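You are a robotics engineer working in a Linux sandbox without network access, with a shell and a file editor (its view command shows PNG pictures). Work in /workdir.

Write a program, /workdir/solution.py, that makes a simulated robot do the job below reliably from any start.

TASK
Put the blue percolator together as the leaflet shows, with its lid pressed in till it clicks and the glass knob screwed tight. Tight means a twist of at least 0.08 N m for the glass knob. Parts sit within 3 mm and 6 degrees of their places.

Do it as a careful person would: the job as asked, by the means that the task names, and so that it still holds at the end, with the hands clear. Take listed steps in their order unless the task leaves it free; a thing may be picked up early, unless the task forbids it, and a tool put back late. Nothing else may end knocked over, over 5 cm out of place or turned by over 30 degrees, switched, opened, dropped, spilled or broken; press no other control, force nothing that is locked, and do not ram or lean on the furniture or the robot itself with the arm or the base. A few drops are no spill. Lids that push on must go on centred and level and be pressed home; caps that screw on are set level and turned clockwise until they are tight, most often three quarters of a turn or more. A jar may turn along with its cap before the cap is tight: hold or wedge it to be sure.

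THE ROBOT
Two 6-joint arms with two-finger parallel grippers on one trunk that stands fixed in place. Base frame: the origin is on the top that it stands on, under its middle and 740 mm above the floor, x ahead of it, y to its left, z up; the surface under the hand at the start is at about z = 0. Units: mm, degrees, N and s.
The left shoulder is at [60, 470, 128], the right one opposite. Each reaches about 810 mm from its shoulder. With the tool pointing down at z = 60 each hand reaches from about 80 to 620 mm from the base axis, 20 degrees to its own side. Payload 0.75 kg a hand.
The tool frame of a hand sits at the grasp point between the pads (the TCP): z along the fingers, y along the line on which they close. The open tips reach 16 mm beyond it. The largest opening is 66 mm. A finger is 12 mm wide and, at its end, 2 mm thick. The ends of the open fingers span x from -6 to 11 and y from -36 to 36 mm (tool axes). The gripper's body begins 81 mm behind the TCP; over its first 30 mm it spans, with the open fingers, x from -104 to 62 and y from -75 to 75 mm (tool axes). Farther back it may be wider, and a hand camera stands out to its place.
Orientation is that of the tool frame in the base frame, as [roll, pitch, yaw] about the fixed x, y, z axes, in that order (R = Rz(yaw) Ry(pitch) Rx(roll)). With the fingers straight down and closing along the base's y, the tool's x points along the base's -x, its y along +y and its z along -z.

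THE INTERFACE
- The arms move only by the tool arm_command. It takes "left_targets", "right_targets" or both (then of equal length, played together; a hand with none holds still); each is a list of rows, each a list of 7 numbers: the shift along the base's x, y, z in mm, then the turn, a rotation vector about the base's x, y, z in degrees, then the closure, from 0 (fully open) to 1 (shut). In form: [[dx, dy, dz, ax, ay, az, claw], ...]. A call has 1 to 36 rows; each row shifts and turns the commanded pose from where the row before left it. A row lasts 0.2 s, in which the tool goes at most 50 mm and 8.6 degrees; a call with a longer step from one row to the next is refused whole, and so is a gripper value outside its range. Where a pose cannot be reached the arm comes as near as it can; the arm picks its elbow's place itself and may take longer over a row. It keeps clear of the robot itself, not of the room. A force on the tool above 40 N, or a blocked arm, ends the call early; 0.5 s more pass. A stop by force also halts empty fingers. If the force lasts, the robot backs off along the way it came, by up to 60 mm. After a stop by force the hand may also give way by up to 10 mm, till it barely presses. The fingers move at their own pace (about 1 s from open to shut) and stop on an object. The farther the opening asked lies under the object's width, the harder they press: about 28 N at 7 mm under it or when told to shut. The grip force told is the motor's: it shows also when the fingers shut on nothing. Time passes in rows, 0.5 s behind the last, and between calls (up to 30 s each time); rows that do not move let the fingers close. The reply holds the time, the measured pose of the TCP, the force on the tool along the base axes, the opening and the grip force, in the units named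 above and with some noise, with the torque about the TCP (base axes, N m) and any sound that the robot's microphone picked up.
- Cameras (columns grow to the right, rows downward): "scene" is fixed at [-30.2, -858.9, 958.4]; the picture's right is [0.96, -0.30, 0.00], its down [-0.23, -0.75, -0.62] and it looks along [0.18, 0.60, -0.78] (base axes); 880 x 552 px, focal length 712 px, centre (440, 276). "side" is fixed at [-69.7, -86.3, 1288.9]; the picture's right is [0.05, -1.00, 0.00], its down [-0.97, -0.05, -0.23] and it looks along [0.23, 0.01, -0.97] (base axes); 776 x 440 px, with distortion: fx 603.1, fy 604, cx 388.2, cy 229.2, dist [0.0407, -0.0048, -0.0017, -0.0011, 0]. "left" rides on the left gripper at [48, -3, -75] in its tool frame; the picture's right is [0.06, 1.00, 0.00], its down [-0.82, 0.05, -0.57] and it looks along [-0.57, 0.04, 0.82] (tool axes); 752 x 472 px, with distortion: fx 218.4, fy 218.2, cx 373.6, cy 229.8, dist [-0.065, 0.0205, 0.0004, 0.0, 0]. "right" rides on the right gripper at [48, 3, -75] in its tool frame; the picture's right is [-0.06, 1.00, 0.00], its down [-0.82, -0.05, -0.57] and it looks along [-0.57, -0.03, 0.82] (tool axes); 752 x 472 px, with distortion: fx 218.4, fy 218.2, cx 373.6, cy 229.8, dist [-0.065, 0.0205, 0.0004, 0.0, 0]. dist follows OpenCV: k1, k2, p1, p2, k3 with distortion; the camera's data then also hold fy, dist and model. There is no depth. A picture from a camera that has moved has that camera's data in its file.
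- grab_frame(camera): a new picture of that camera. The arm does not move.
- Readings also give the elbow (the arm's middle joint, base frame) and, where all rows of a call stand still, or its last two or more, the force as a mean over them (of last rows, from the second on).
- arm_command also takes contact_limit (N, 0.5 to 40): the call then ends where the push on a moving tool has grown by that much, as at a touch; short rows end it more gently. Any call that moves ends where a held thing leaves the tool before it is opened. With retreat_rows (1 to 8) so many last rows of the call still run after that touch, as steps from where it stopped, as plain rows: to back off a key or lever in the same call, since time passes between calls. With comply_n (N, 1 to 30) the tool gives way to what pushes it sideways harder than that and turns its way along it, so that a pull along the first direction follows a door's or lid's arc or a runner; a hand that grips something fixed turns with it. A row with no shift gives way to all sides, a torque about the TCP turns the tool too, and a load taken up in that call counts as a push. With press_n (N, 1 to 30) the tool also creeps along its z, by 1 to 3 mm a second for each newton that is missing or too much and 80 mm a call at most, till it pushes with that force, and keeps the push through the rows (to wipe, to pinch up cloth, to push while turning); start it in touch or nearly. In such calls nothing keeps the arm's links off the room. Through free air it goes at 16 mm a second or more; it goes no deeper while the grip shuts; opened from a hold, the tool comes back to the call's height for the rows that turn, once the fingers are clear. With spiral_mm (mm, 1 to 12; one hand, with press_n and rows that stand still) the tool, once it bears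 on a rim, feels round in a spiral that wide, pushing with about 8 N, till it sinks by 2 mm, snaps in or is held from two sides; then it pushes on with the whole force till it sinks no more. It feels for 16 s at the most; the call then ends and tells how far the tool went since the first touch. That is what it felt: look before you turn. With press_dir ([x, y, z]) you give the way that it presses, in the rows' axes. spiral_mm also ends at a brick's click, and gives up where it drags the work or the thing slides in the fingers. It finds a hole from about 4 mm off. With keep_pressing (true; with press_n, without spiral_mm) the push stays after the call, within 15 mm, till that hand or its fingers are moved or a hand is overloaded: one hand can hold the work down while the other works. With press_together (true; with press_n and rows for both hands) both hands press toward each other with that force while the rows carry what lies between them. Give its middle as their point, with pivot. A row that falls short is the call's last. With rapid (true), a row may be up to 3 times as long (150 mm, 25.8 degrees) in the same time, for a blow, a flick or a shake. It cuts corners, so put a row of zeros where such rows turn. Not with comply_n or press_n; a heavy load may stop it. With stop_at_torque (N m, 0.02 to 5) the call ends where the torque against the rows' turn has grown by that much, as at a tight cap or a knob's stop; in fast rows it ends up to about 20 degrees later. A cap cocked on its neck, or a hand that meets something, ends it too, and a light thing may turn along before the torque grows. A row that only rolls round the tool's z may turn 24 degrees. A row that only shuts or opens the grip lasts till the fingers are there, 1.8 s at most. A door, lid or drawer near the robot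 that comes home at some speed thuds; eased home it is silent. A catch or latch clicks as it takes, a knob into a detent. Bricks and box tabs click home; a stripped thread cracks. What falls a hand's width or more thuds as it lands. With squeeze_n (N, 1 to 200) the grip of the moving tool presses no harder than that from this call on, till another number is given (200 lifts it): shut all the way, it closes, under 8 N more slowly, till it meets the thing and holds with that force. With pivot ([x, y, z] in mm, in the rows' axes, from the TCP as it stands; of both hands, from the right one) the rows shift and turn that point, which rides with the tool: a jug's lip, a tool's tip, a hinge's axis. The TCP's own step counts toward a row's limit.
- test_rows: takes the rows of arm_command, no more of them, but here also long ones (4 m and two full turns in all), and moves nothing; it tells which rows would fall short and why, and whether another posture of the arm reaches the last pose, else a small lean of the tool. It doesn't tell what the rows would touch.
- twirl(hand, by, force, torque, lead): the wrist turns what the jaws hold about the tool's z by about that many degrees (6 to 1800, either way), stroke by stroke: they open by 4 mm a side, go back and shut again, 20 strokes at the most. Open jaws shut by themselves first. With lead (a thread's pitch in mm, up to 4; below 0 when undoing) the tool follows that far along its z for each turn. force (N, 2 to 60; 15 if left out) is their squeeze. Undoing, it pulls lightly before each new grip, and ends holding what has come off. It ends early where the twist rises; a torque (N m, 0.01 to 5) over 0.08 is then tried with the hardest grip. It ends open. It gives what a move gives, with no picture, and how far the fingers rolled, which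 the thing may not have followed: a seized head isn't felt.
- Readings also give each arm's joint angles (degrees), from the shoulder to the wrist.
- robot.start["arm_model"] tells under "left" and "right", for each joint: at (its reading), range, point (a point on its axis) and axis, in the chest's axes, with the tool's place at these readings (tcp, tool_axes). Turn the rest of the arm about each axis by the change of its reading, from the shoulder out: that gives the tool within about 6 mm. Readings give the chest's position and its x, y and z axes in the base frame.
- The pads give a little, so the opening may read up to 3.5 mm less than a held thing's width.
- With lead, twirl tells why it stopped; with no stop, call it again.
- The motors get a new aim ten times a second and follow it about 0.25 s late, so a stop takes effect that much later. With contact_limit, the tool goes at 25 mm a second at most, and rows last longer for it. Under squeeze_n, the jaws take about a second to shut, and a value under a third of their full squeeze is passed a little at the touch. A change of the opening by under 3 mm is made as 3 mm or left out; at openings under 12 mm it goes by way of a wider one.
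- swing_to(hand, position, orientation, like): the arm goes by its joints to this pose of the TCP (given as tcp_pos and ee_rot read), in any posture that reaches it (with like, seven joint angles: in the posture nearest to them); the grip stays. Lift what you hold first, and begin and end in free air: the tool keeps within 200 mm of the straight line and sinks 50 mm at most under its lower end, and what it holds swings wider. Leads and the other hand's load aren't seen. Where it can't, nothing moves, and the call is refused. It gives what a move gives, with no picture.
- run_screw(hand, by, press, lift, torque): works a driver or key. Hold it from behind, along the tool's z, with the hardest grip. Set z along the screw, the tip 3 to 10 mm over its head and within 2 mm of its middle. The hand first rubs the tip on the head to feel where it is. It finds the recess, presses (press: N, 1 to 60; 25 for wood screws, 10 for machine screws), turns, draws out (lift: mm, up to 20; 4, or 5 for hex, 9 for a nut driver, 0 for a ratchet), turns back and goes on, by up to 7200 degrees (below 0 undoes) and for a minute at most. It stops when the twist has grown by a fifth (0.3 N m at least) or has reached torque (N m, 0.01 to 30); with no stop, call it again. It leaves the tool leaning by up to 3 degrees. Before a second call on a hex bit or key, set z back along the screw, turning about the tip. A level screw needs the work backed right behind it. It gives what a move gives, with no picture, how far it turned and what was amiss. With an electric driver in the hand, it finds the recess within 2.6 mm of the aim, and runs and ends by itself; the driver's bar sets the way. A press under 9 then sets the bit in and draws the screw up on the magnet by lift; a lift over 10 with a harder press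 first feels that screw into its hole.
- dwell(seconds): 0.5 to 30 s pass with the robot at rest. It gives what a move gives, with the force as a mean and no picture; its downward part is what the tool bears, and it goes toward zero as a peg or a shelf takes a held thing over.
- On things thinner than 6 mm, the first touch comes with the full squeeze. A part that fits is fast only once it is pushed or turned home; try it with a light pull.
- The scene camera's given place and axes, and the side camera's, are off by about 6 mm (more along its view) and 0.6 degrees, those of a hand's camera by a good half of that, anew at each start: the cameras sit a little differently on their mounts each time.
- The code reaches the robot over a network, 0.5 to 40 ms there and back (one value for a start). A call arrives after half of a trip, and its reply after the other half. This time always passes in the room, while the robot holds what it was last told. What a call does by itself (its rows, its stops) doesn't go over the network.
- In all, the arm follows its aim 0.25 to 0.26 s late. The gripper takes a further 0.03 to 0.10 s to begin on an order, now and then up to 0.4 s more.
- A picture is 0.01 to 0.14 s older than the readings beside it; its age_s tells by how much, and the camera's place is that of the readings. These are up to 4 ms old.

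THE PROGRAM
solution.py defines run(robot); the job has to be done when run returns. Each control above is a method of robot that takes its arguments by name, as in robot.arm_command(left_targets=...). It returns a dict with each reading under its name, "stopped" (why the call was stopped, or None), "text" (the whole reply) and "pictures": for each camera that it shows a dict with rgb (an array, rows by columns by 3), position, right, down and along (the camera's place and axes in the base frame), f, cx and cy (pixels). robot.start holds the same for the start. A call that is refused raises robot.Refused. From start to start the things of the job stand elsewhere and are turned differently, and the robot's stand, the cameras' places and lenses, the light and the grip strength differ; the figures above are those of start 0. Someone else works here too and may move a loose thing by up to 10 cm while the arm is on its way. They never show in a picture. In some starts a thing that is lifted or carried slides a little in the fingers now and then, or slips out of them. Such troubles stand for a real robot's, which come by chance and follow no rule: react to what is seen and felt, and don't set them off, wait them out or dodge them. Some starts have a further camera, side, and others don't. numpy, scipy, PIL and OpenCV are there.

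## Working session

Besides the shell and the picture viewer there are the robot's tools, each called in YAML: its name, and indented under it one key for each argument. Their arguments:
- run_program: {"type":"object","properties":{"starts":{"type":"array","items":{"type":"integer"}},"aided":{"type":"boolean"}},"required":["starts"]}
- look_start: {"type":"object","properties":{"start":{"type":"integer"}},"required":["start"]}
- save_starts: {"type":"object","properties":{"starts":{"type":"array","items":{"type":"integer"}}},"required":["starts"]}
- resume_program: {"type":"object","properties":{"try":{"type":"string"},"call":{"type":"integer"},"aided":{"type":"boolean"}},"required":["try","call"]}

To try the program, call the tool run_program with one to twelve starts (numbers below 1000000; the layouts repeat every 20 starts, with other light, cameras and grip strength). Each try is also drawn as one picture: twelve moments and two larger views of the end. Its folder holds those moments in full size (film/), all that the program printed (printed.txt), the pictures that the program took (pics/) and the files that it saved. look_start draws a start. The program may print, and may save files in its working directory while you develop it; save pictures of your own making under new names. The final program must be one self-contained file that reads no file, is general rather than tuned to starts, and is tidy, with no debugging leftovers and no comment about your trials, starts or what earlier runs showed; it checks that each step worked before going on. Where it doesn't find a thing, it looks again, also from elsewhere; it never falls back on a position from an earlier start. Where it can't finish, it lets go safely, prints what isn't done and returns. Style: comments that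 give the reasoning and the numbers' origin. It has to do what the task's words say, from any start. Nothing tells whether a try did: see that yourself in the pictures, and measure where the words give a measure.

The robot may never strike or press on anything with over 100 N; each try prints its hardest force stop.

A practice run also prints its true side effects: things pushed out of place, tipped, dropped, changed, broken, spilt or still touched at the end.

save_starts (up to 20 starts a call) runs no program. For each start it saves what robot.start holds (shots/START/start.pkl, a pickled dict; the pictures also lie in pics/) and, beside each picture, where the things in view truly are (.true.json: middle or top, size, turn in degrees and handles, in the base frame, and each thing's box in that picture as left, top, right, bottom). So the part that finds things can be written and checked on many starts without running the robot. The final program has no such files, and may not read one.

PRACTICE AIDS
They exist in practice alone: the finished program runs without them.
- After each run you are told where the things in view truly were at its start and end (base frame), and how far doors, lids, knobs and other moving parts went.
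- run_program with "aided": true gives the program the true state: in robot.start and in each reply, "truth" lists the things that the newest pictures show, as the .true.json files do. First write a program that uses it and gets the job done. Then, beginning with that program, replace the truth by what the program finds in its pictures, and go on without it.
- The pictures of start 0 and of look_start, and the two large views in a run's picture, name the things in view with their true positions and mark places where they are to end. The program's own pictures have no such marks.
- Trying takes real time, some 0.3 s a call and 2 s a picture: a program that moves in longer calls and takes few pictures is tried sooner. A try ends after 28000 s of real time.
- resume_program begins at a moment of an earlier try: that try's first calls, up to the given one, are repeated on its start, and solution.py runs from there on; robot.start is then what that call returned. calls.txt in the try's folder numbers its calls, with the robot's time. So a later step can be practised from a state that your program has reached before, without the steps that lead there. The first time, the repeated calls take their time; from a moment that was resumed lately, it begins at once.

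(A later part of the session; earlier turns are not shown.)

View /workdir/tmp/a.png

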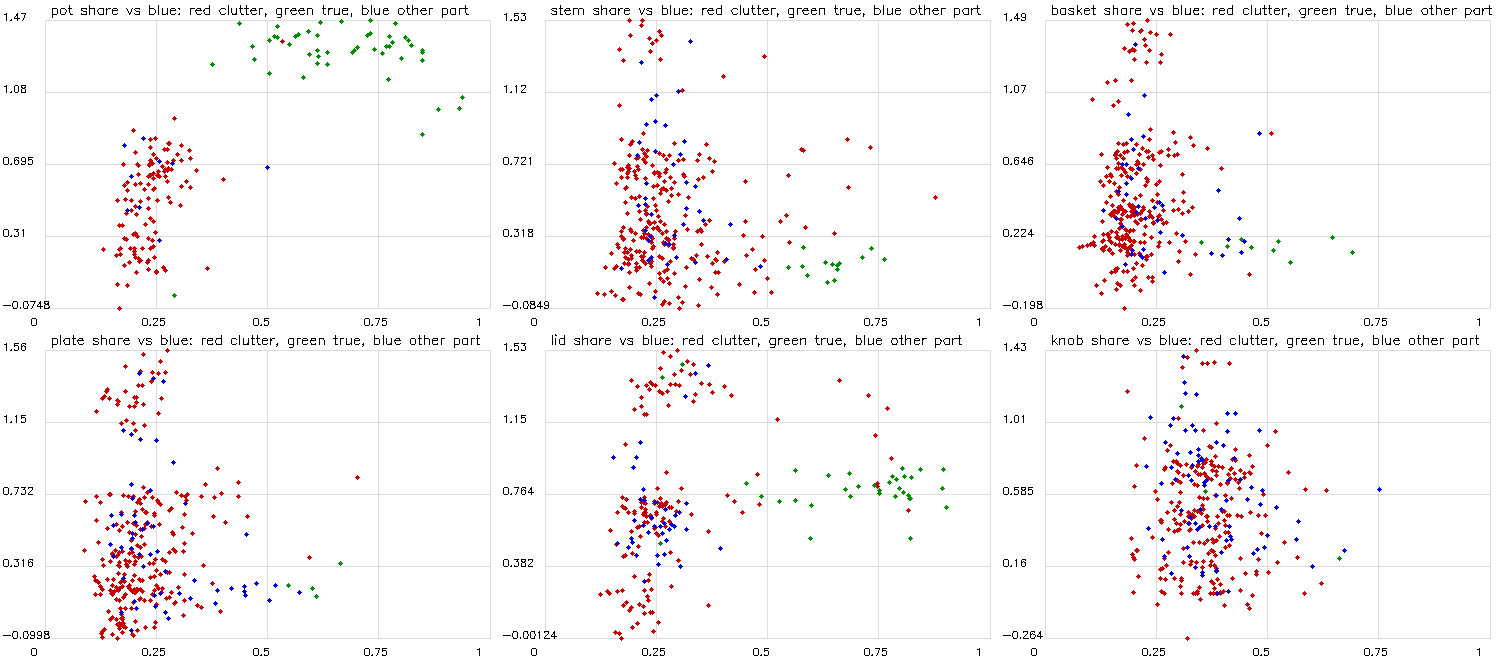

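```bash
cd /workdir && ls -la . src dev exp && wc -l src/*.py && cat build.sh
```

```text
.:
total 104
drwxr-xr-x 11 agent agent  4096 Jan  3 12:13 .
drwxr-xr-x 22 root  root   4096 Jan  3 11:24 ..
drwxr-xr-x  2 agent agent  4096 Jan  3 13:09 __pycache__
-rwxr-xr-x  1 agent agent   271 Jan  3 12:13 build.sh
drwxr-xr-x  2 agent agent  4096 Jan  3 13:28 dev
drwxr-xr-x  2 agent agent  4096 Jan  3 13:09 exp
drwxr-xr-x  2 agent agent  4096 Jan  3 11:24 pics
drwxr-xr-x 26 agent agent  4096 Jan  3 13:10 runs
drwxr-xr-x 42 agent agent  4096 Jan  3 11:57 shots
-rw-r--r--  1 agent agent 45602 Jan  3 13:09 solution.py
drwxr-xr-x  2 agent agent  4096 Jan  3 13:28 src
drwxr-xr-x  3 agent agent  4096 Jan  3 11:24 start0
drwxr-xr-x  2 agent agent  4096 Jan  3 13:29 tmp

dev:
total 48
drwxr-xr-x  2 agent agent 4096 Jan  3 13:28 .
drwxr-xr-x 11 agent agent 4096 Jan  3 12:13 ..
-rw-r--r--  1 agent agent 2496 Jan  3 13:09 hooks.py
-rw-r--r--  1 agent agent 2882 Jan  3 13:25 off.py
-rw-r--r--  1 agent agent 1107 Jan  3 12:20 plot.py
-rw-r--r--  1 agent agent  523 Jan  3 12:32 sh.py
-rw-r--r--  1 agent agent  872 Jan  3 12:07 t1.py
-rw-r--r--  1 agent agent  867 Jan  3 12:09 t2.py
-rw-r--r--  1 agent agent  702 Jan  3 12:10 t3.py
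-rw-r--r--  1 agent agent 1153 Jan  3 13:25 t4.py
-rw-r--r--  1 agent agent 2391 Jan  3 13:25 t5.py
-rw-r--r--  1 agent agent  972 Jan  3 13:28 t6.py

exp:
total 104
drwxr-xr-x  2 agent agent 4096 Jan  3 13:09 .
drwxr-xr-x 11 agent agent 4096 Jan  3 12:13 ..
-rw-r--r--  1 agent agent 8374 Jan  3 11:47 ba.py
-rw-r--r--  1 agent agent 3170 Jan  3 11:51 cal.py
-rw-r--r--  1 agent agent  468 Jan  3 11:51 cal2.py
-rw-r--r--  1 agent agent 2236 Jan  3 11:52 cal3.py
-rw-r--r--  1 agent agent 2230 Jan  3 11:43 e1.py
-rw-r--r--  1 agent agent 1373 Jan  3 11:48 e2.py
-rw-r--r--  1 agent agent  645 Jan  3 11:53 e3.py
-rw-r--r--  1 agent agent  668 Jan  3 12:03 e4.py
-rw-r--r--  1 agent agent  925 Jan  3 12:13 e5.py
-rw-r--r--  1 agent agent  791 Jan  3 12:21 e6.py
-rw-r--r--  1 agent agent 4942 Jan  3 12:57 e7.py
-rw-r--r--  1 agent agent 5928 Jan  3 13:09 e8.py
-rw-r--r--  1 agent agent 4015 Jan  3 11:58 fing.py
-rw-r--r--  1 agent agent 2297 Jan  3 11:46 geo.py
-rw-r--r--  1 agent agent 1444 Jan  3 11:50 kin.py
-rw-r--r--  1 agent agent  776 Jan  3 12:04 lf.py
-rw-r--r--  1 agent agent 2068 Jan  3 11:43 lib0.py
-rw-r--r--  1 agent agent  625 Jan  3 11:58 mast.py
-rw-r--r--  1 agent agent  882 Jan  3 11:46 ov.py
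-rw-r--r--  1 agent agent  506 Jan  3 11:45 sheet.py

src:
total 56
drwxr-xr-x  2 agent agent  4096 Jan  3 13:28 .
drwxr-xr-x 11 agent agent  4096 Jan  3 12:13 ..
-rw-r--r--  1 agent agent 11096 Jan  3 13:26 a_base.py
-rw-r--r--  1 agent agent 15066 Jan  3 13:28 b_vision.py
-rw-r--r--  1 agent agent  5558 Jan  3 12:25 c_arm.py
-rw-r--r--  1 agent agent  5828 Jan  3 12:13 d_plan.py
-rw-r--r--  1 agent agent  3238 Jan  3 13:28 e_find.py
  249 src/a_base.py
  293 src/b_vision.py
  118 src/c_arm.py
  114 src/d_plan.py
   66 src/e_find.py
  840 total
#!/bin/sh
# build.sh            -> final program;  build.sh FILE -> with dev hooks and an experiment
cd /workdir
if [ -z "$1" ]; then cat src/*.py > solution.py; else cat src/*.py dev/hooks.py "$@" > solution.py; fi
python3 -m py_compile solution.py && wc -l solution.py
```

```bash
cd /workdir && cat src/a_base.py
```

```text
"""Puts the blue percolator together: stem, basket, spreader plate, lid, glass knob.

The bores of basket and plate clear the stem by about half a millimetre, while the arms'
readings are off by millimetres and degrees. So every picture of a hand camera is matched
with the outlines of the round parts, and one Kalman filter learns from the matches both
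where the parts are and how each arm's readings err. All moves are aimed with what it learnt.

Units: mm, degrees, N. A pose is a 4 x 4 matrix, in the base frame unless said otherwise.
"""
import itertools

import cv2
import numpy as np


class Failed(Exception):
    """A step can't be finished."""


# ---------------------------------------------------------------- geometry

UP = np.array([0.0, 0.0, 1.0])
norm = np.linalg.norm


def turn(v):
    """The matrix of a rotation vector."""
    return cv2.Rodrigues(np.radians(np.array(v, float)))[0]


def turn_of(R):
    """The rotation vector of a matrix (cv2.Rodrigues rounds small turns to zero)."""
    v = np.array([R[2, 1] - R[1, 2], R[0, 2] - R[2, 0], R[1, 0] - R[0, 1]]) / 2
    sin, cos = norm(v), (np.trace(R) - 1) / 2
    if cos < -0.99:
        return np.degrees(cv2.Rodrigues(np.ascontiguousarray(R))[0].ravel())
    return np.degrees(v * (np.arctan2(sin, cos) / sin if sin > 1e-12 else 1.0))


def pose(place=(0, 0, 0), R=None):
    T = np.eye(4)
    T[:3, 3] = place
    if R is not None:
        T[:3, :3] = R
    return T


def nudged(T, d):
    """T shifted by d[:3] and turned about its own origin by d[3:], both in the outer axes."""
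    return pose(T[:3, 3] + d[:3], turn(d[3:]) @ T[:3, :3])


def gap_between(A, B):
    """The d for which nudged(A, d) is B."""
    return np.r_[B[:3, 3] - A[:3, 3], turn_of(B[:3, :3] @ A[:3, :3].T)]


def shifted(T, x=0.0, y=0.0, z=0.0):
    return pose(T[:3, 3] + [x, y, z], T[:3, :3])


def inverse(T):
    return pose(-T[:3, 3] @ T[:3, :3], T[:3, :3].T)


def carried(T, points):
    return np.asarray(points, float) @ T[:3, :3].T + T[:3, 3]


def way(heading):
    return np.array([np.cos(np.radians(heading)), np.sin(np.radians(heading)), 0.0])


def heading_of(v):
    return float(np.degrees(np.arctan2(v[1], v[0])))


def lean_of(T):
    """How far the z axis of T is from pointing up."""
    return float(np.degrees(np.arccos(np.clip(T[2, 2], -1, 1))))


def downward(heading, tilt=0.0):
    """The tool pointing down, its camera looking along heading; tilt swings the fingers ahead."""
    return turn([0, 0, heading]) @ turn([0, -tilt, 0]) @ np.diag([-1.0, 1.0, -1.0])


def nearest_rotation(M):
    u, _, v = np.linalg.svd(M)
    return u @ v


# ---------------------------------------------------------------- the parts

class Shape:
    """A part that is round about its z axis, with its foot at z = 0.

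    profile: its section as (r, z) corners; rings: the corners that show as sharp edges;
    flanks: stretches of the section whose silhouette shows. Of glass, only the silhouette does.
    """

    def __init__(self, profile, rings, flanks=(), glass=False):
        self.profile = np.array(profile, float)
        self.rings, self.flanks, self.glass = rings, flanks, glass
        self.radius, self.height = self.profile.max(0)

    def outline(self, eye):
        """Points and tangents of the edges that are seen from eye (all in the part's frame)."""
        points, tangents = [], []
        for r, z in self.rings:
            a = np.linspace(0, 2 * np.pi, int(20 + 1.4 * r), endpoint=False)
            points.append(np.c_[r * np.cos(a), r * np.sin(a), np.full(len(a), z)])
            tangents.append(np.c_[-np.sin(a), np.cos(a), np.zeros(len(a))])
        for (r0, z0), (r1, z1) in self.flanks:
            slope = (r1 - r0) / (z1 - z0)
            grazing = (r0 + slope * (eye[2] - z0)) / max(np.hypot(eye[0], eye[1]), 1e-6)
            z = np.linspace(z0, z1, int(4 + (z1 - z0) / 5))[1:-1]
            r = r0 + slope * (z - z0)
            for sign in (1, -1) if abs(grazing) < 0.97 else ():
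                a = np.arctan2(eye[1], eye[0]) + sign * np.arccos(grazing)
                points.append(np.c_[r * np.cos(a), r * np.sin(a), z])
                tangents.append(np.tile([slope * np.cos(a), slope * np.sin(a), 1], (len(z), 1)))
        points, tangents = np.vstack(points), np.vstack(tangents)
        seen = ~self.hides(points, eye)
        if self.glass:
            seen &= ~self.hides(points, 2 * points - eye)
        return points[seen], tangents[seen]

    def hides(self, points, eye, swell=-0.05):
        """Which points lie behind this part's surface, taken swell mm wider, as seen from eye."""
        length = norm(eye - points, axis=1)
        x, y, z = points.T
        dx, dy, dz = (eye - points).T / length
        hit = np.zeros(len(points), bool)
        with np.errstate(divide="ignore", invalid="ignore"):
            for (r0, z0), (r1, z1) in zip(self.profile, self.profile[1:]):
                if z0 == z1:
                    t = (z0 - z) / dz
                    r = np.hypot(x + t * dx, y + t * dy)
                    hit |= (t > 0.8) & (t < length) & (r > min(r0, r1)) & (r < max(r0, r1) + swell)
                    continue
                slope = (r1 - r0) / (z1 - z0)
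                r, dr = r0 + swell + slope * (z - z0), slope * dz
                a, b, c = dx * dx + dy * dy - dr * dr, x * dx + y * dy - r * dr, x * x + y * y - r * r
                root = np.sqrt(b * b - a * c)
                for t in ((-b - root) / a, (-b + root) / a):
                    hit |= (t > 0.8) & (t < length) & ((z + t * dz - z0) * (z + t * dz - z1) < 0)
        return hit


# Overall sizes are the parts' own; the other figures were measured in close pictures.
SHAPES = {
    "pot": Shape([(0, 0), (55, 0), (55, 4), (47.5, 135), (43.8, 135), (51, 4), (0, 4)],
                 [(55, 4), (47.6, 135), (43.8, 135)], [((55, 4), (47.5, 128))]),
    "stem": Shape([(0, 0), (25.2, 0), (25.2, 3.6), (4.2, 16), (4.2, 69), (9, 69), (9, 72.2), (4.2, 72.2),
                   (4.2, 131), (2.2, 135), (0, 135)],
                  [(25.2, 3.6), (9, 72.2), (4.2, 131), (2.2, 135)], [((4.2, 18), (4.2, 68)), ((4.2, 76), (4.2, 131))]),
    "basket": Shape([(4.8, 0), (30, 0), (30, 44.6), (29, 45), (27.4, 45), (27.4, 2), (7.5, 2), (7.5, 40),
                     (4.8, 40), (4.8, 0)],
                    [(30, 0), (30, 44.6), (27.4, 45), (7.5, 40), (4.8, 40)], [((30, 0), (30, 44))]),
    "plate": Shape([(4.7, 0), (27, 0), (27, 5.5), (30.9, 5.5), (30.9, 7.4), (9.9, 7.8), (9.9, 18.2),
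                    (4.7, 18.2), (4.7, 0)],
                   [(30.9, 7.4), (9.9, 7.8), (9.9, 18.2), (4.7, 18.2)]),
    "lid": Shape([(0, 0), (43.3, 0), (43.3, 6), (48.4, 6), (48.4, 7.8), (16.9, 20), (16.9, 28),
                  (11.75, 28), (11.75, 18)],
                 [(48.4, 7.8), (16.9, 28), (11.75, 28)]),
    "knob": Shape([(0, 0), (10.5, 0), (10.5, 7), (16.5, 10), (16.5, 20), (10, 30), (0, 30)],
                  [(10.5, 0), (16.5, 10), (16.5, 20), (10, 30)],
                  [((16.5, 10), (16.5, 20)), ((16.5, 20), (10, 30))], glass=True),
}


class Fingers:
    """The two fingers in the tool frame, measured in the hand cameras' pictures."""

    # Straight edges of one finger's silhouette: from, to, number of points. y counts from the pad.
    EDGES = [((5.0, 0.0, 16.55), (0.6, -0.05, 16.5), 5),
             ((-2.05, 0.28, 13.0), (-23.6, 6.25, -46.1), 24),
             ((9.56, 3.54, 13.1), (14.9, 14.9, -13.6), 16)]
    # Corners of two hulls that cover a finger in the picture: its blade and its root.
    HULLS = [[(10.3, 0, 16.5), (-0.8, 0, 16.5), (9, 2.5, 16.5), (-27, 7, -53), (19, 24, -34),
              (20, 5, -40), (-20, 24, -60)],
             [(24, 5, -38), (22, 30, -37), (22, 90, -37), (30, 90, -70), (-27, 7, -53), (-5, 7, -90),
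              (-5, 90, -90)]]

    def __init__(self, gap):
        self.sides = [lambda p, s=s: (np.array(p, float) + [0, gap / 2, 0]) * [1, s, 1] for s in (1, -1)]

    def outline(self, eye):
        lines = [(side(a), side(b), n) for side in self.sides for a, b, n in self.EDGES]
        return (np.vstack([np.linspace(a, b, n) for a, b, n in lines]),
                np.vstack([np.tile(b - a, (n, 1)) for a, b, n in lines]))

    def hulls(self):
        return [side(hull) for side in self.sides for hull in self.HULLS]


# ---------------------------------------------------------------- the arms' kinematics

# From robot.start["arm_model"]: the shoulders, the elbow's offset and the links' lengths.
SHOULDER = {"left": np.array([60.0, 470.0, 128.0]), "right": np.array([60.0, -470.0, 128.0])}
ELBOW_OFFSET, UPPER_ARM, FOREARM, HAND = 59.55, 300.0, 300.0, 199.8

# What the readings miss, as standard deviations: the joints' zeros (the wrist's err most), the
# shoulder's place and tilt, three link lengths, three sags, the camera's place and turn on its mount.
ARM_ERRORS = np.array([1.0, 1.0, 1.2, 2.5, 1.8, 2.5, 2.0, 2.0, 2.0, 0.6, 0.6, 1.0, 1.0, 0.8,
                       0.5, 0.4, 0.3, 3.5, 3.0, 4.0, 0.3, 0.3, 0.3])
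MOUNT = slice(17, 23)


def joints_for(side, tool):
    """The six joint angles, elbow up, that put the tool there."""
    wrist = tool[:3, 3] - HAND * tool[:3, 2] - SHOULDER[side]
    upper, span = np.hypot(ELBOW_OFFSET, UPPER_ARM), norm(wrist)
    crook = np.arctan2(ELBOW_OFFSET, UPPER_ARM)
    bend = np.arccos(np.clip((span**2 - upper**2 - FOREARM**2) / (2 * upper * FOREARM), -1, 1))
    rise = np.arccos(np.clip((span**2 + upper**2 - FOREARM**2) / (2 * span * upper), -1, 1))
    q = np.degrees([np.arctan2(wrist[1], wrist[0]),
                    np.arctan2(np.hypot(*wrist[:2]), wrist[2]) - rise - crook, bend + crook])
    M = (turn([0, 0, q[0]]) @ turn([0, q[1] + q[2], 0])).T @ tool[:3, :3]
    return np.r_[q, np.degrees([np.arctan2(M[1, 2], M[0, 2]), np.arccos(np.clip(M[2, 2], -1, 1)),
                                np.arctan2(M[2, 1], -M[2, 0])])]


def tool_at(side, q, e=np.zeros(len(ARM_ERRORS))):
    """The tool's pose at joint angles q, for an arm with the errors e."""
    upper, fore, hand = np.sin(np.radians([q[1] + 11, q[1] + q[2], q[1] + q[2] + q[4]]))
    q = q + e[:6] + [0, e[14] * (upper + fore), e[15] * fore, 0, e[16] * hand, 0]
    R = turn([e[9], e[10], 0]) @ turn([0, 0, q[0]]) @ turn([0, q[1], 0])
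    place = SHOULDER[side] + e[6:9] + R @ [ELBOW_OFFSET, 0, UPPER_ARM + e[11]]
    R = R @ turn([0, q[2], 0])
    place = place + R[:, 2] * (FOREARM + e[12])
    R = R @ turn([0, 0, q[3]]) @ turn([0, q[4], 0]) @ turn([0, 0, q[5]])
    return pose(place + R[:, 2] * (HAND + e[13]), R)


def in_reach(side, tool, spare=0.0):
    """Whether the arm gets there, short of full stretch and some degrees inside its joints' ranges."""
    q = joints_for(side, tool)
    span = norm(tool[:3, 3] - HAND * tool[:3, 2] - SHOULDER[side])
    return (span < 598 - spare and abs(q[0]) < 165 and -95 < q[1] < 66 and q[2] < 170
            and abs(q[3]) < 80 and 15 < q[4] < 121 and abs(q[5]) < 160)


def read_pose(reply, side):
    roll, pitch, yaw = reply[side + "_ee_rot"]
    return pose(reply[side + "_tcp_pos"], turn([0, 0, yaw]) @ turn([0, pitch, 0]) @ turn([roll, 0, 0]))
```

```bash
cd /workdir && cat src/b_vision.py
```

```text
# ---------------------------------------------------------------- pictures

def camera_pose(picture):
    axes = np.array([picture["right"], picture["down"], picture["along"]], float).T
    return pose(picture["position"], nearest_rotation(axes))


def edge_field(image, floor):
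    """Edge strength (0 to 1) and direction at each pixel, as the cosine and sine of twice its angle.

    Doubling the angle makes light-to-dark and dark-to-light alike, which polished metal needs,
    and lets clutter average to nothing. Slopes under floor count little.
    """
    gx = cv2.Sobel(image, cv2.CV_32F, 1, 0, scale=1 / 8)
    gy = cv2.Sobel(image, cv2.CV_32F, 0, 1, scale=1 / 8)
    xx, yy, xy = (cv2.transform(g, np.ones((1, 3))) for g in (gx * gx, gy * gy, gx * gy))
    scale = floor**2 + cv2.dilate(xx + yy, np.ones((3, 3)))
    return cv2.merge([(xx - yy) / scale, 2 * xy / scale])


def sample(image, pixels, how=cv2.INTER_LINEAR):
    return cv2.remap(image, np.asarray(pixels, np.float32), None, how)


class Shot:
    """One picture. Of a hand camera, it also keeps the arm's joint angles and the fingers' gap."""

    def __init__(self, picture, side=None, mount=None, gap=66.0):
        self.side, self.mount, self.gap = side, mount, gap
        self.rgb = np.asarray(picture["rgb"])[..., :3]
        self.told = camera_pose(picture)
        self.focus = np.array([picture["f"], picture.get("fy", picture["f"])], float)
        self.middle = np.array([picture["cx"], picture["cy"]], float)
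        self.lens = np.array(picture.get("dist", np.zeros(5)), float)
        if side:
            self.joints = joints_for(side, self.told @ inverse(mount))
        # The root evens out the grain between the pot's dark inside and the bright table.
        self.image = cv2.GaussianBlur(np.sqrt(self.rgb.astype(np.float32) + 4), (0, 0), 0.6)
        slopes = norm(self.image[:170:3, 2::3] - self.image[:170:3, :-2:3], axis=2) / 2
        self.floor = max(0.1, 2.5 * float(np.median(slopes)))
        self.edges = edge_field(self.image, self.floor)
        self.free = np.ones(self.rgb.shape[:2], np.uint8)

    def pixels(self, points):
        """Where points of the camera's frame show; those behind it land outside the picture."""
        x, y = (points[..., i] / np.maximum(points[..., 2], 1e-3) for i in (0, 1))
        k1, k2, p1, p2, k3 = self.lens
        r = np.minimum(x * x + y * y, 6.0)
        gain = 1 + r * (k1 + r * (k2 + r * k3))
        bent = [x * gain + 2 * p1 * x * y + p2 * (r + 2 * x * x),
                y * gain + 2 * p2 * x * y + p1 * (r + 2 * y * y)]
        return np.clip(np.stack(bent, -1) * self.focus + self.middle, -3000, 3000)

    def cover(self, corners, margin=3):
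        """Marks the picture of a convex body (corners in the camera's frame) as of no use."""
        a, b = np.triu_indices(len(corners), 1)
        points = np.linspace(corners[a], corners[b], 12).reshape(-1, 3)
        points = points[points[:, 2] > 0.3 * norm(points[:, :2], axis=1)]
        if len(points) > 2:
            hull = cv2.convexHull(np.round(self.pixels(points)).astype(np.int32))
            cv2.fillConvexPoly(self.free, hull, 0)
            cv2.polylines(self.free, [hull], True, 0, 2 * margin)

    def is_free(self, pixels):
        return sample(self.free, pixels.reshape(-1, 1, 2), cv2.INTER_NEAREST).ravel() > 0


class Match:
    """An outline fitted to a picture.

    The part is expected at `seen_at` (camera frame) nudged by `mean`, with covariance `spread`.
    The result is the nudge `shift`, its covariance `cov`, the `share` of the outline that
    lies on an edge of the picture, and the `count` of outline points that were in view.
    """

    def __init__(self, shot, shape, seen_at, mean, spread, in_view, start=None):
        self.shot, self.shape, self.seen_at, self.in_view = shot, shape, seen_at, in_view
        self.mean, self.spread, self.firmness = mean, spread, np.linalg.inv(spread)
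        self.shift, self.cov, self.share, self.count, self.worth = mean, spread, 0.0, 0, -np.inf
        self.surprise = 0.0
        for shift in self.search() if start is None else [start]:
            self.refine(shift)

    @property
    def pose(self):
        return nudged(self.seen_at, self.shift)

    def project(self, shift):
        """The outline's pixels, their normals, and how the pixels move with the nudge."""
        T = nudged(self.seen_at, shift)
        points, tangents = self.shape.outline(inverse(T)[:3, 3])
        points, tangents = carried(T, points), tangents @ T[:3, :3].T
        pixels = self.shot.pixels(points)
        keep = self.in_view(points, pixels)
        points, tangents, pixels = points[keep], tangents[keep], pixels[keep]
        slope = np.stack([self.shot.pixels(points + d) - pixels for d in 0.01 * np.eye(3)], -1) / 0.01
        along = np.einsum("nij,nj->ni", slope, tangents)
        normals = along[:, ::-1] * [-1, 1] / np.maximum(norm(along, axis=1), 1e-9)[:, None]
        swing = np.stack([np.cross(axis, points - T[:3, 3]) for axis in np.radians(np.eye(3))], -1)
        return pixels, normals, np.concatenate([slope, slope @ swing], -1)

    def search(self):
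        """Starts for refine: random nudges, in narrowing rounds on ever sharper edge fields."""
        pixels, _, slope = self.project(self.mean)
        if len(pixels) < 12:
            return []
        root = np.linalg.cholesky(self.spread)
        reach = np.sqrt(((slope @ root) ** 2).sum((1, 2)).mean())
        dice = np.random.default_rng(0)
        starts, width = [self.mean], 1.4
        while reach * width > 0.8:
            blur = max(0.6, reach * width / 9)
            field = cv2.GaussianBlur(self.shot.edges, (0, 0), blur)
            found = []
            for start in starts:
                pixels, normals, slope = self.project(start)
                if len(pixels) < 12:
                    continue
                steps = dice.normal(size=(2400 // len(starts), 6)) @ root.T * width
                steps[0] = 0
                values = sample(field, pixels + np.einsum("nij,kj->kni", slope, steps, optimize=True))
                doubled = np.c_[normals[:, 0] ** 2 - normals[:, 1] ** 2, 2 * normals.prod(1)]
                off = start + steps - self.mean
                cost = ((off @ self.firmness) * off).sum(1)
                scores = (values * doubled).sum(2).mean(1) * (1 - np.minimum(cost / 150, 0.5))
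                found += [(scores[k], start + steps[k]) for k in np.argsort(-scores)[:30]]
            # Rival starts are kept apart, since a rim's inner edge also fits its outer one.
            starts = []
            for _, shift in sorted(found, key=lambda f: -f[0]):
                if len(starts) < 4 and all(np.sqrt(((slope @ (shift - s)) ** 2).sum(1).mean()) > 2.5 * blur
                                           for s in starts):
                    starts.append(shift)
            width /= 2.5
            if not starts:
                break
        return starts

    def offsets(self, pixels, normals, window):
        """Along each normal, the offset of the likeliest edge in the window, and its weight."""
        steps = np.arange(-window - 1.5, window + 1.6, 0.5)
        lines = pixels[:, None] + steps[:, None] * normals[:, None]
        tangents = 0.8 * normals[:, None, ::-1] * [-1, 1]
        values = sum(sample(self.shot.image, lines + k * tangents, cv2.INTER_CUBIC) for k in (-1, 0, 1)) / 3
        rise = norm(values[:, 2:] - values[:, :-2], axis=2)
        left, mid, right = rise[:, :-2], rise[:, 1:-1], rise[:, 2:]
        place = steps[2:-2] + 0.25 * (left - right) / np.minimum(left - 2 * mid + right, -1e-6)
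        strength = mid**2 / (mid**2 + (2 * self.shot.floor) ** 2) * ((mid > left) & (mid >= right))
        best = (strength * np.exp(-np.minimum((place / window) ** 2, 20) * 1.5)).argmax(1)
        rows = np.arange(len(pixels))
        return np.clip(place[rows, best], -9, 9), strength[rows, best]

    def refine(self, shift):
        """Robust least squares on the edges' offsets; keeps the result if it is the best so far."""
        for window in (3.0, 2.0, 2.0, 1.5, 1.5, 1.5):
            pixels, normals, slope = self.project(shift)
            if len(pixels) < 12:
                return
            offsets, strength = self.offsets(pixels, normals, window)
            rows = np.einsum("ni,nij->nj", normals, slope)
            # Neighbours on an edge err alike, so all count as 25 free points good to 0.3 px.
            weight = strength / (1 + (3.5 * offsets / window) ** 2) * min(1, 25 / len(pixels)) / 0.3**2
            cov = np.linalg.inv(self.firmness + (rows.T * weight) @ rows)
            shift = shift + cov @ (rows.T @ (weight * offsets) - self.firmness @ (shift - self.mean))
        doubled = np.c_[normals[:, 0] ** 2 - normals[:, 1] ** 2, 2 * normals.prod(1)]
        aligned = (sample(self.shot.edges, pixels[:, None])[:, 0] * doubled).sum(1)
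        share = float(np.mean(np.exp(-(offsets / 0.9) ** 2) * np.clip(aligned / 0.6, 0, 1) * (strength > 0)))
        surprise = float((shift - self.mean) @ self.firmness @ (shift - self.mean))
        if share - surprise / 250 > self.worth:
            self.shift, self.cov, self.share, self.count = shift, cov, share, len(pixels)
            self.surprise, self.worth = surprise, share - surprise / 250


# ---------------------------------------------------------------- what the robot believes

class World:
    """One Kalman filter over both arms' errors and the poses of the parts.

    A part's six numbers nudge its `anchor`: a pose in the base frame, or in the tool frame
    of its `holder`.
    """

    def __init__(self):
        sizes = {"left": len(ARM_ERRORS), "right": len(ARM_ERRORS), **dict.fromkeys(SHAPES, 6)}
        ends = np.cumsum(list(sizes.values()))
        self.slots = {name: np.arange(end - sizes[name], end) for name, end in zip(sizes, ends)}
        self.x = np.zeros(ends[-1])
        self.P = np.diag(np.r_[ARM_ERRORS, ARM_ERRORS, np.ones(6 * len(SHAPES))] ** 2)
        self.anchor, self.holder = {}, {}
        self.leaflet, self.handles = None, range(0, 360, 20)

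    def put(self, name, T, sd, holder=None, on=None):
        """Starts a part's estimate anew at T; if it is on another part, it shares that one's errors."""
        slot = self.slots[name]
        self.x[slot], self.P[slot], self.P[:, slot] = 0, 0, 0
        if on:
            self.P[slot] = self.P[self.slots[on]]
            self.P[:, slot] = self.P[:, self.slots[on]]
        self.P[slot, slot] += np.square(sd)
        self.anchor[name], self.holder[name] = T, holder

    def doubt(self, name, sd):
        """Widens the estimate of a part, or of an arm's errors."""
        self.P[self.slots[name], self.slots[name]] += np.square(sd)

    def forget(self, name):
        self.anchor.pop(name, None)
        self.holder.pop(name, None)

    def where(self, name, x=None):
        """A part's pose, in the tool frame if it is held."""
        return nudged(self.anchor[name], (self.x if x is None else x)[self.slots[name]])

    def true_tool(self, side, read):
        return tool_at(side, joints_for(side, read), self.x[self.slots[side]])

    def reading_for(self, side, tool):
        """What the arm reads when its tool truly is at this pose."""
        read = tool
        for _ in range(4):
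            read = nudged(read, gap_between(self.true_tool(side, read), tool))
        return read

    def seen_from(self, shot, name=None, x=None):
        """A part's pose in the camera's frame; "tool" gives the tool's, no name the base's."""
        if not shot.side:
            return inverse(shot.told)
        x = self.x if x is None else x
        errors = x[self.slots[shot.side]]
        T = inverse(nudged(shot.mount, errors[MOUNT]))
        if name == "tool":
            return T
        if self.holder.get(name) != shot.side:
            T = T @ inverse(tool_at(shot.side, shot.joints, errors))
        return T if name is None else T @ self.where(name, x)

    def mask_fingers(self, shot):
        shot.free[:] = 1
        shot.free[:4] = shot.free[:, :4] = shot.free[:, -4:] = 0
        shot.free[405:] = 0  # the gripper's body fills the rows below
        for hull in Fingers(shot.gap).hulls():
            shot.cover(carried(self.seen_from(shot, "tool"), hull))

    def unhidden(self, shot, name):
        """A test of points (camera frame) for being hidden by the fingers or by another part."""
        others = [(SHAPES[n], inverse(self.seen_from(shot, n))) for n in self.anchor
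                  if n != name and self.holder[n] in (None, shot.side)]

        def in_view(points, pixels):
            keep = shot.is_free(pixels) if len(points) else np.zeros(0, bool)
            for shape, T in others:
                near = carried(T, points)
                # Only a part whose bounding ball some ray meets is worth the full test.
                ray = (near - T[:3, 3]) / norm(points, axis=1)[:, None]
                miss = norm(np.cross(ray, UP * shape.height / 2 - T[:3, 3]), axis=1)
                if (miss < np.hypot(shape.radius, shape.height / 2) + 2).any():
                    keep &= ~(shape.hides(near, T[:3, 3], 1.0) | shape.hides(near, T[:3, 3], -1.0))
            return keep
        return in_view

    def match(self, shot, name):
        """Fits a part ("tool": the fingers) to a shot. Nothing is learnt until `accept`."""
        if name == "tool":
            shape, in_view = Fingers(shot.gap), lambda points, pixels: np.ones(len(points), bool)
        else:
            shape, in_view = SHAPES[name], self.unhidden(shot, name)
        used = np.r_[self.slots[shot.side], self.slots.get(name, [])].astype(int)
        # The readings' own noise and what the error model leaves over, as a nudge of the camera.
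        noise = np.diag([0.03] * 3 + [0.01] * 3 if name == "tool" or self.holder[name]
                        else [0.18] * 3 + [0.05] * 3) ** 2
        x, last = self.x, None
        for _ in range(3):
            T = self.seen_from(shot, name, x)
            A = np.zeros((6, len(x)))
            for i in used:
                A[:, i] = gap_between(T, self.seen_from(shot, name, x + 0.01 * (np.arange(len(x)) == i))) / 0.01
            lever = np.eye(6)
            lever[:3, 3:] = np.radians(np.cross(np.eye(3), T[:3, 3]).T)
            spread = A @ self.P @ A.T + lever @ noise @ lever.T
            found = Match(shot, shape, T, A @ (self.x - x), spread, in_view,
                          None if last is None else gap_between(T, last))
            gain = self.P @ A.T @ found.firmness
            x = self.x + gain @ (found.shift - found.mean)
            last = nudged(T, found.shift)
            # The error model is linear only over small corrections: after a large one, once more.
            if found.count == 0 or (norm(found.shift[:3]) < 3 and norm(found.shift[3:]) < 1):
                break
        found.x, found.P = x, self.P - gain @ (spread - found.cov) @ gain.T
        return found

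    def accept(self, found):
        self.x, self.P = found.x, (found.P + found.P.T) / 2
```

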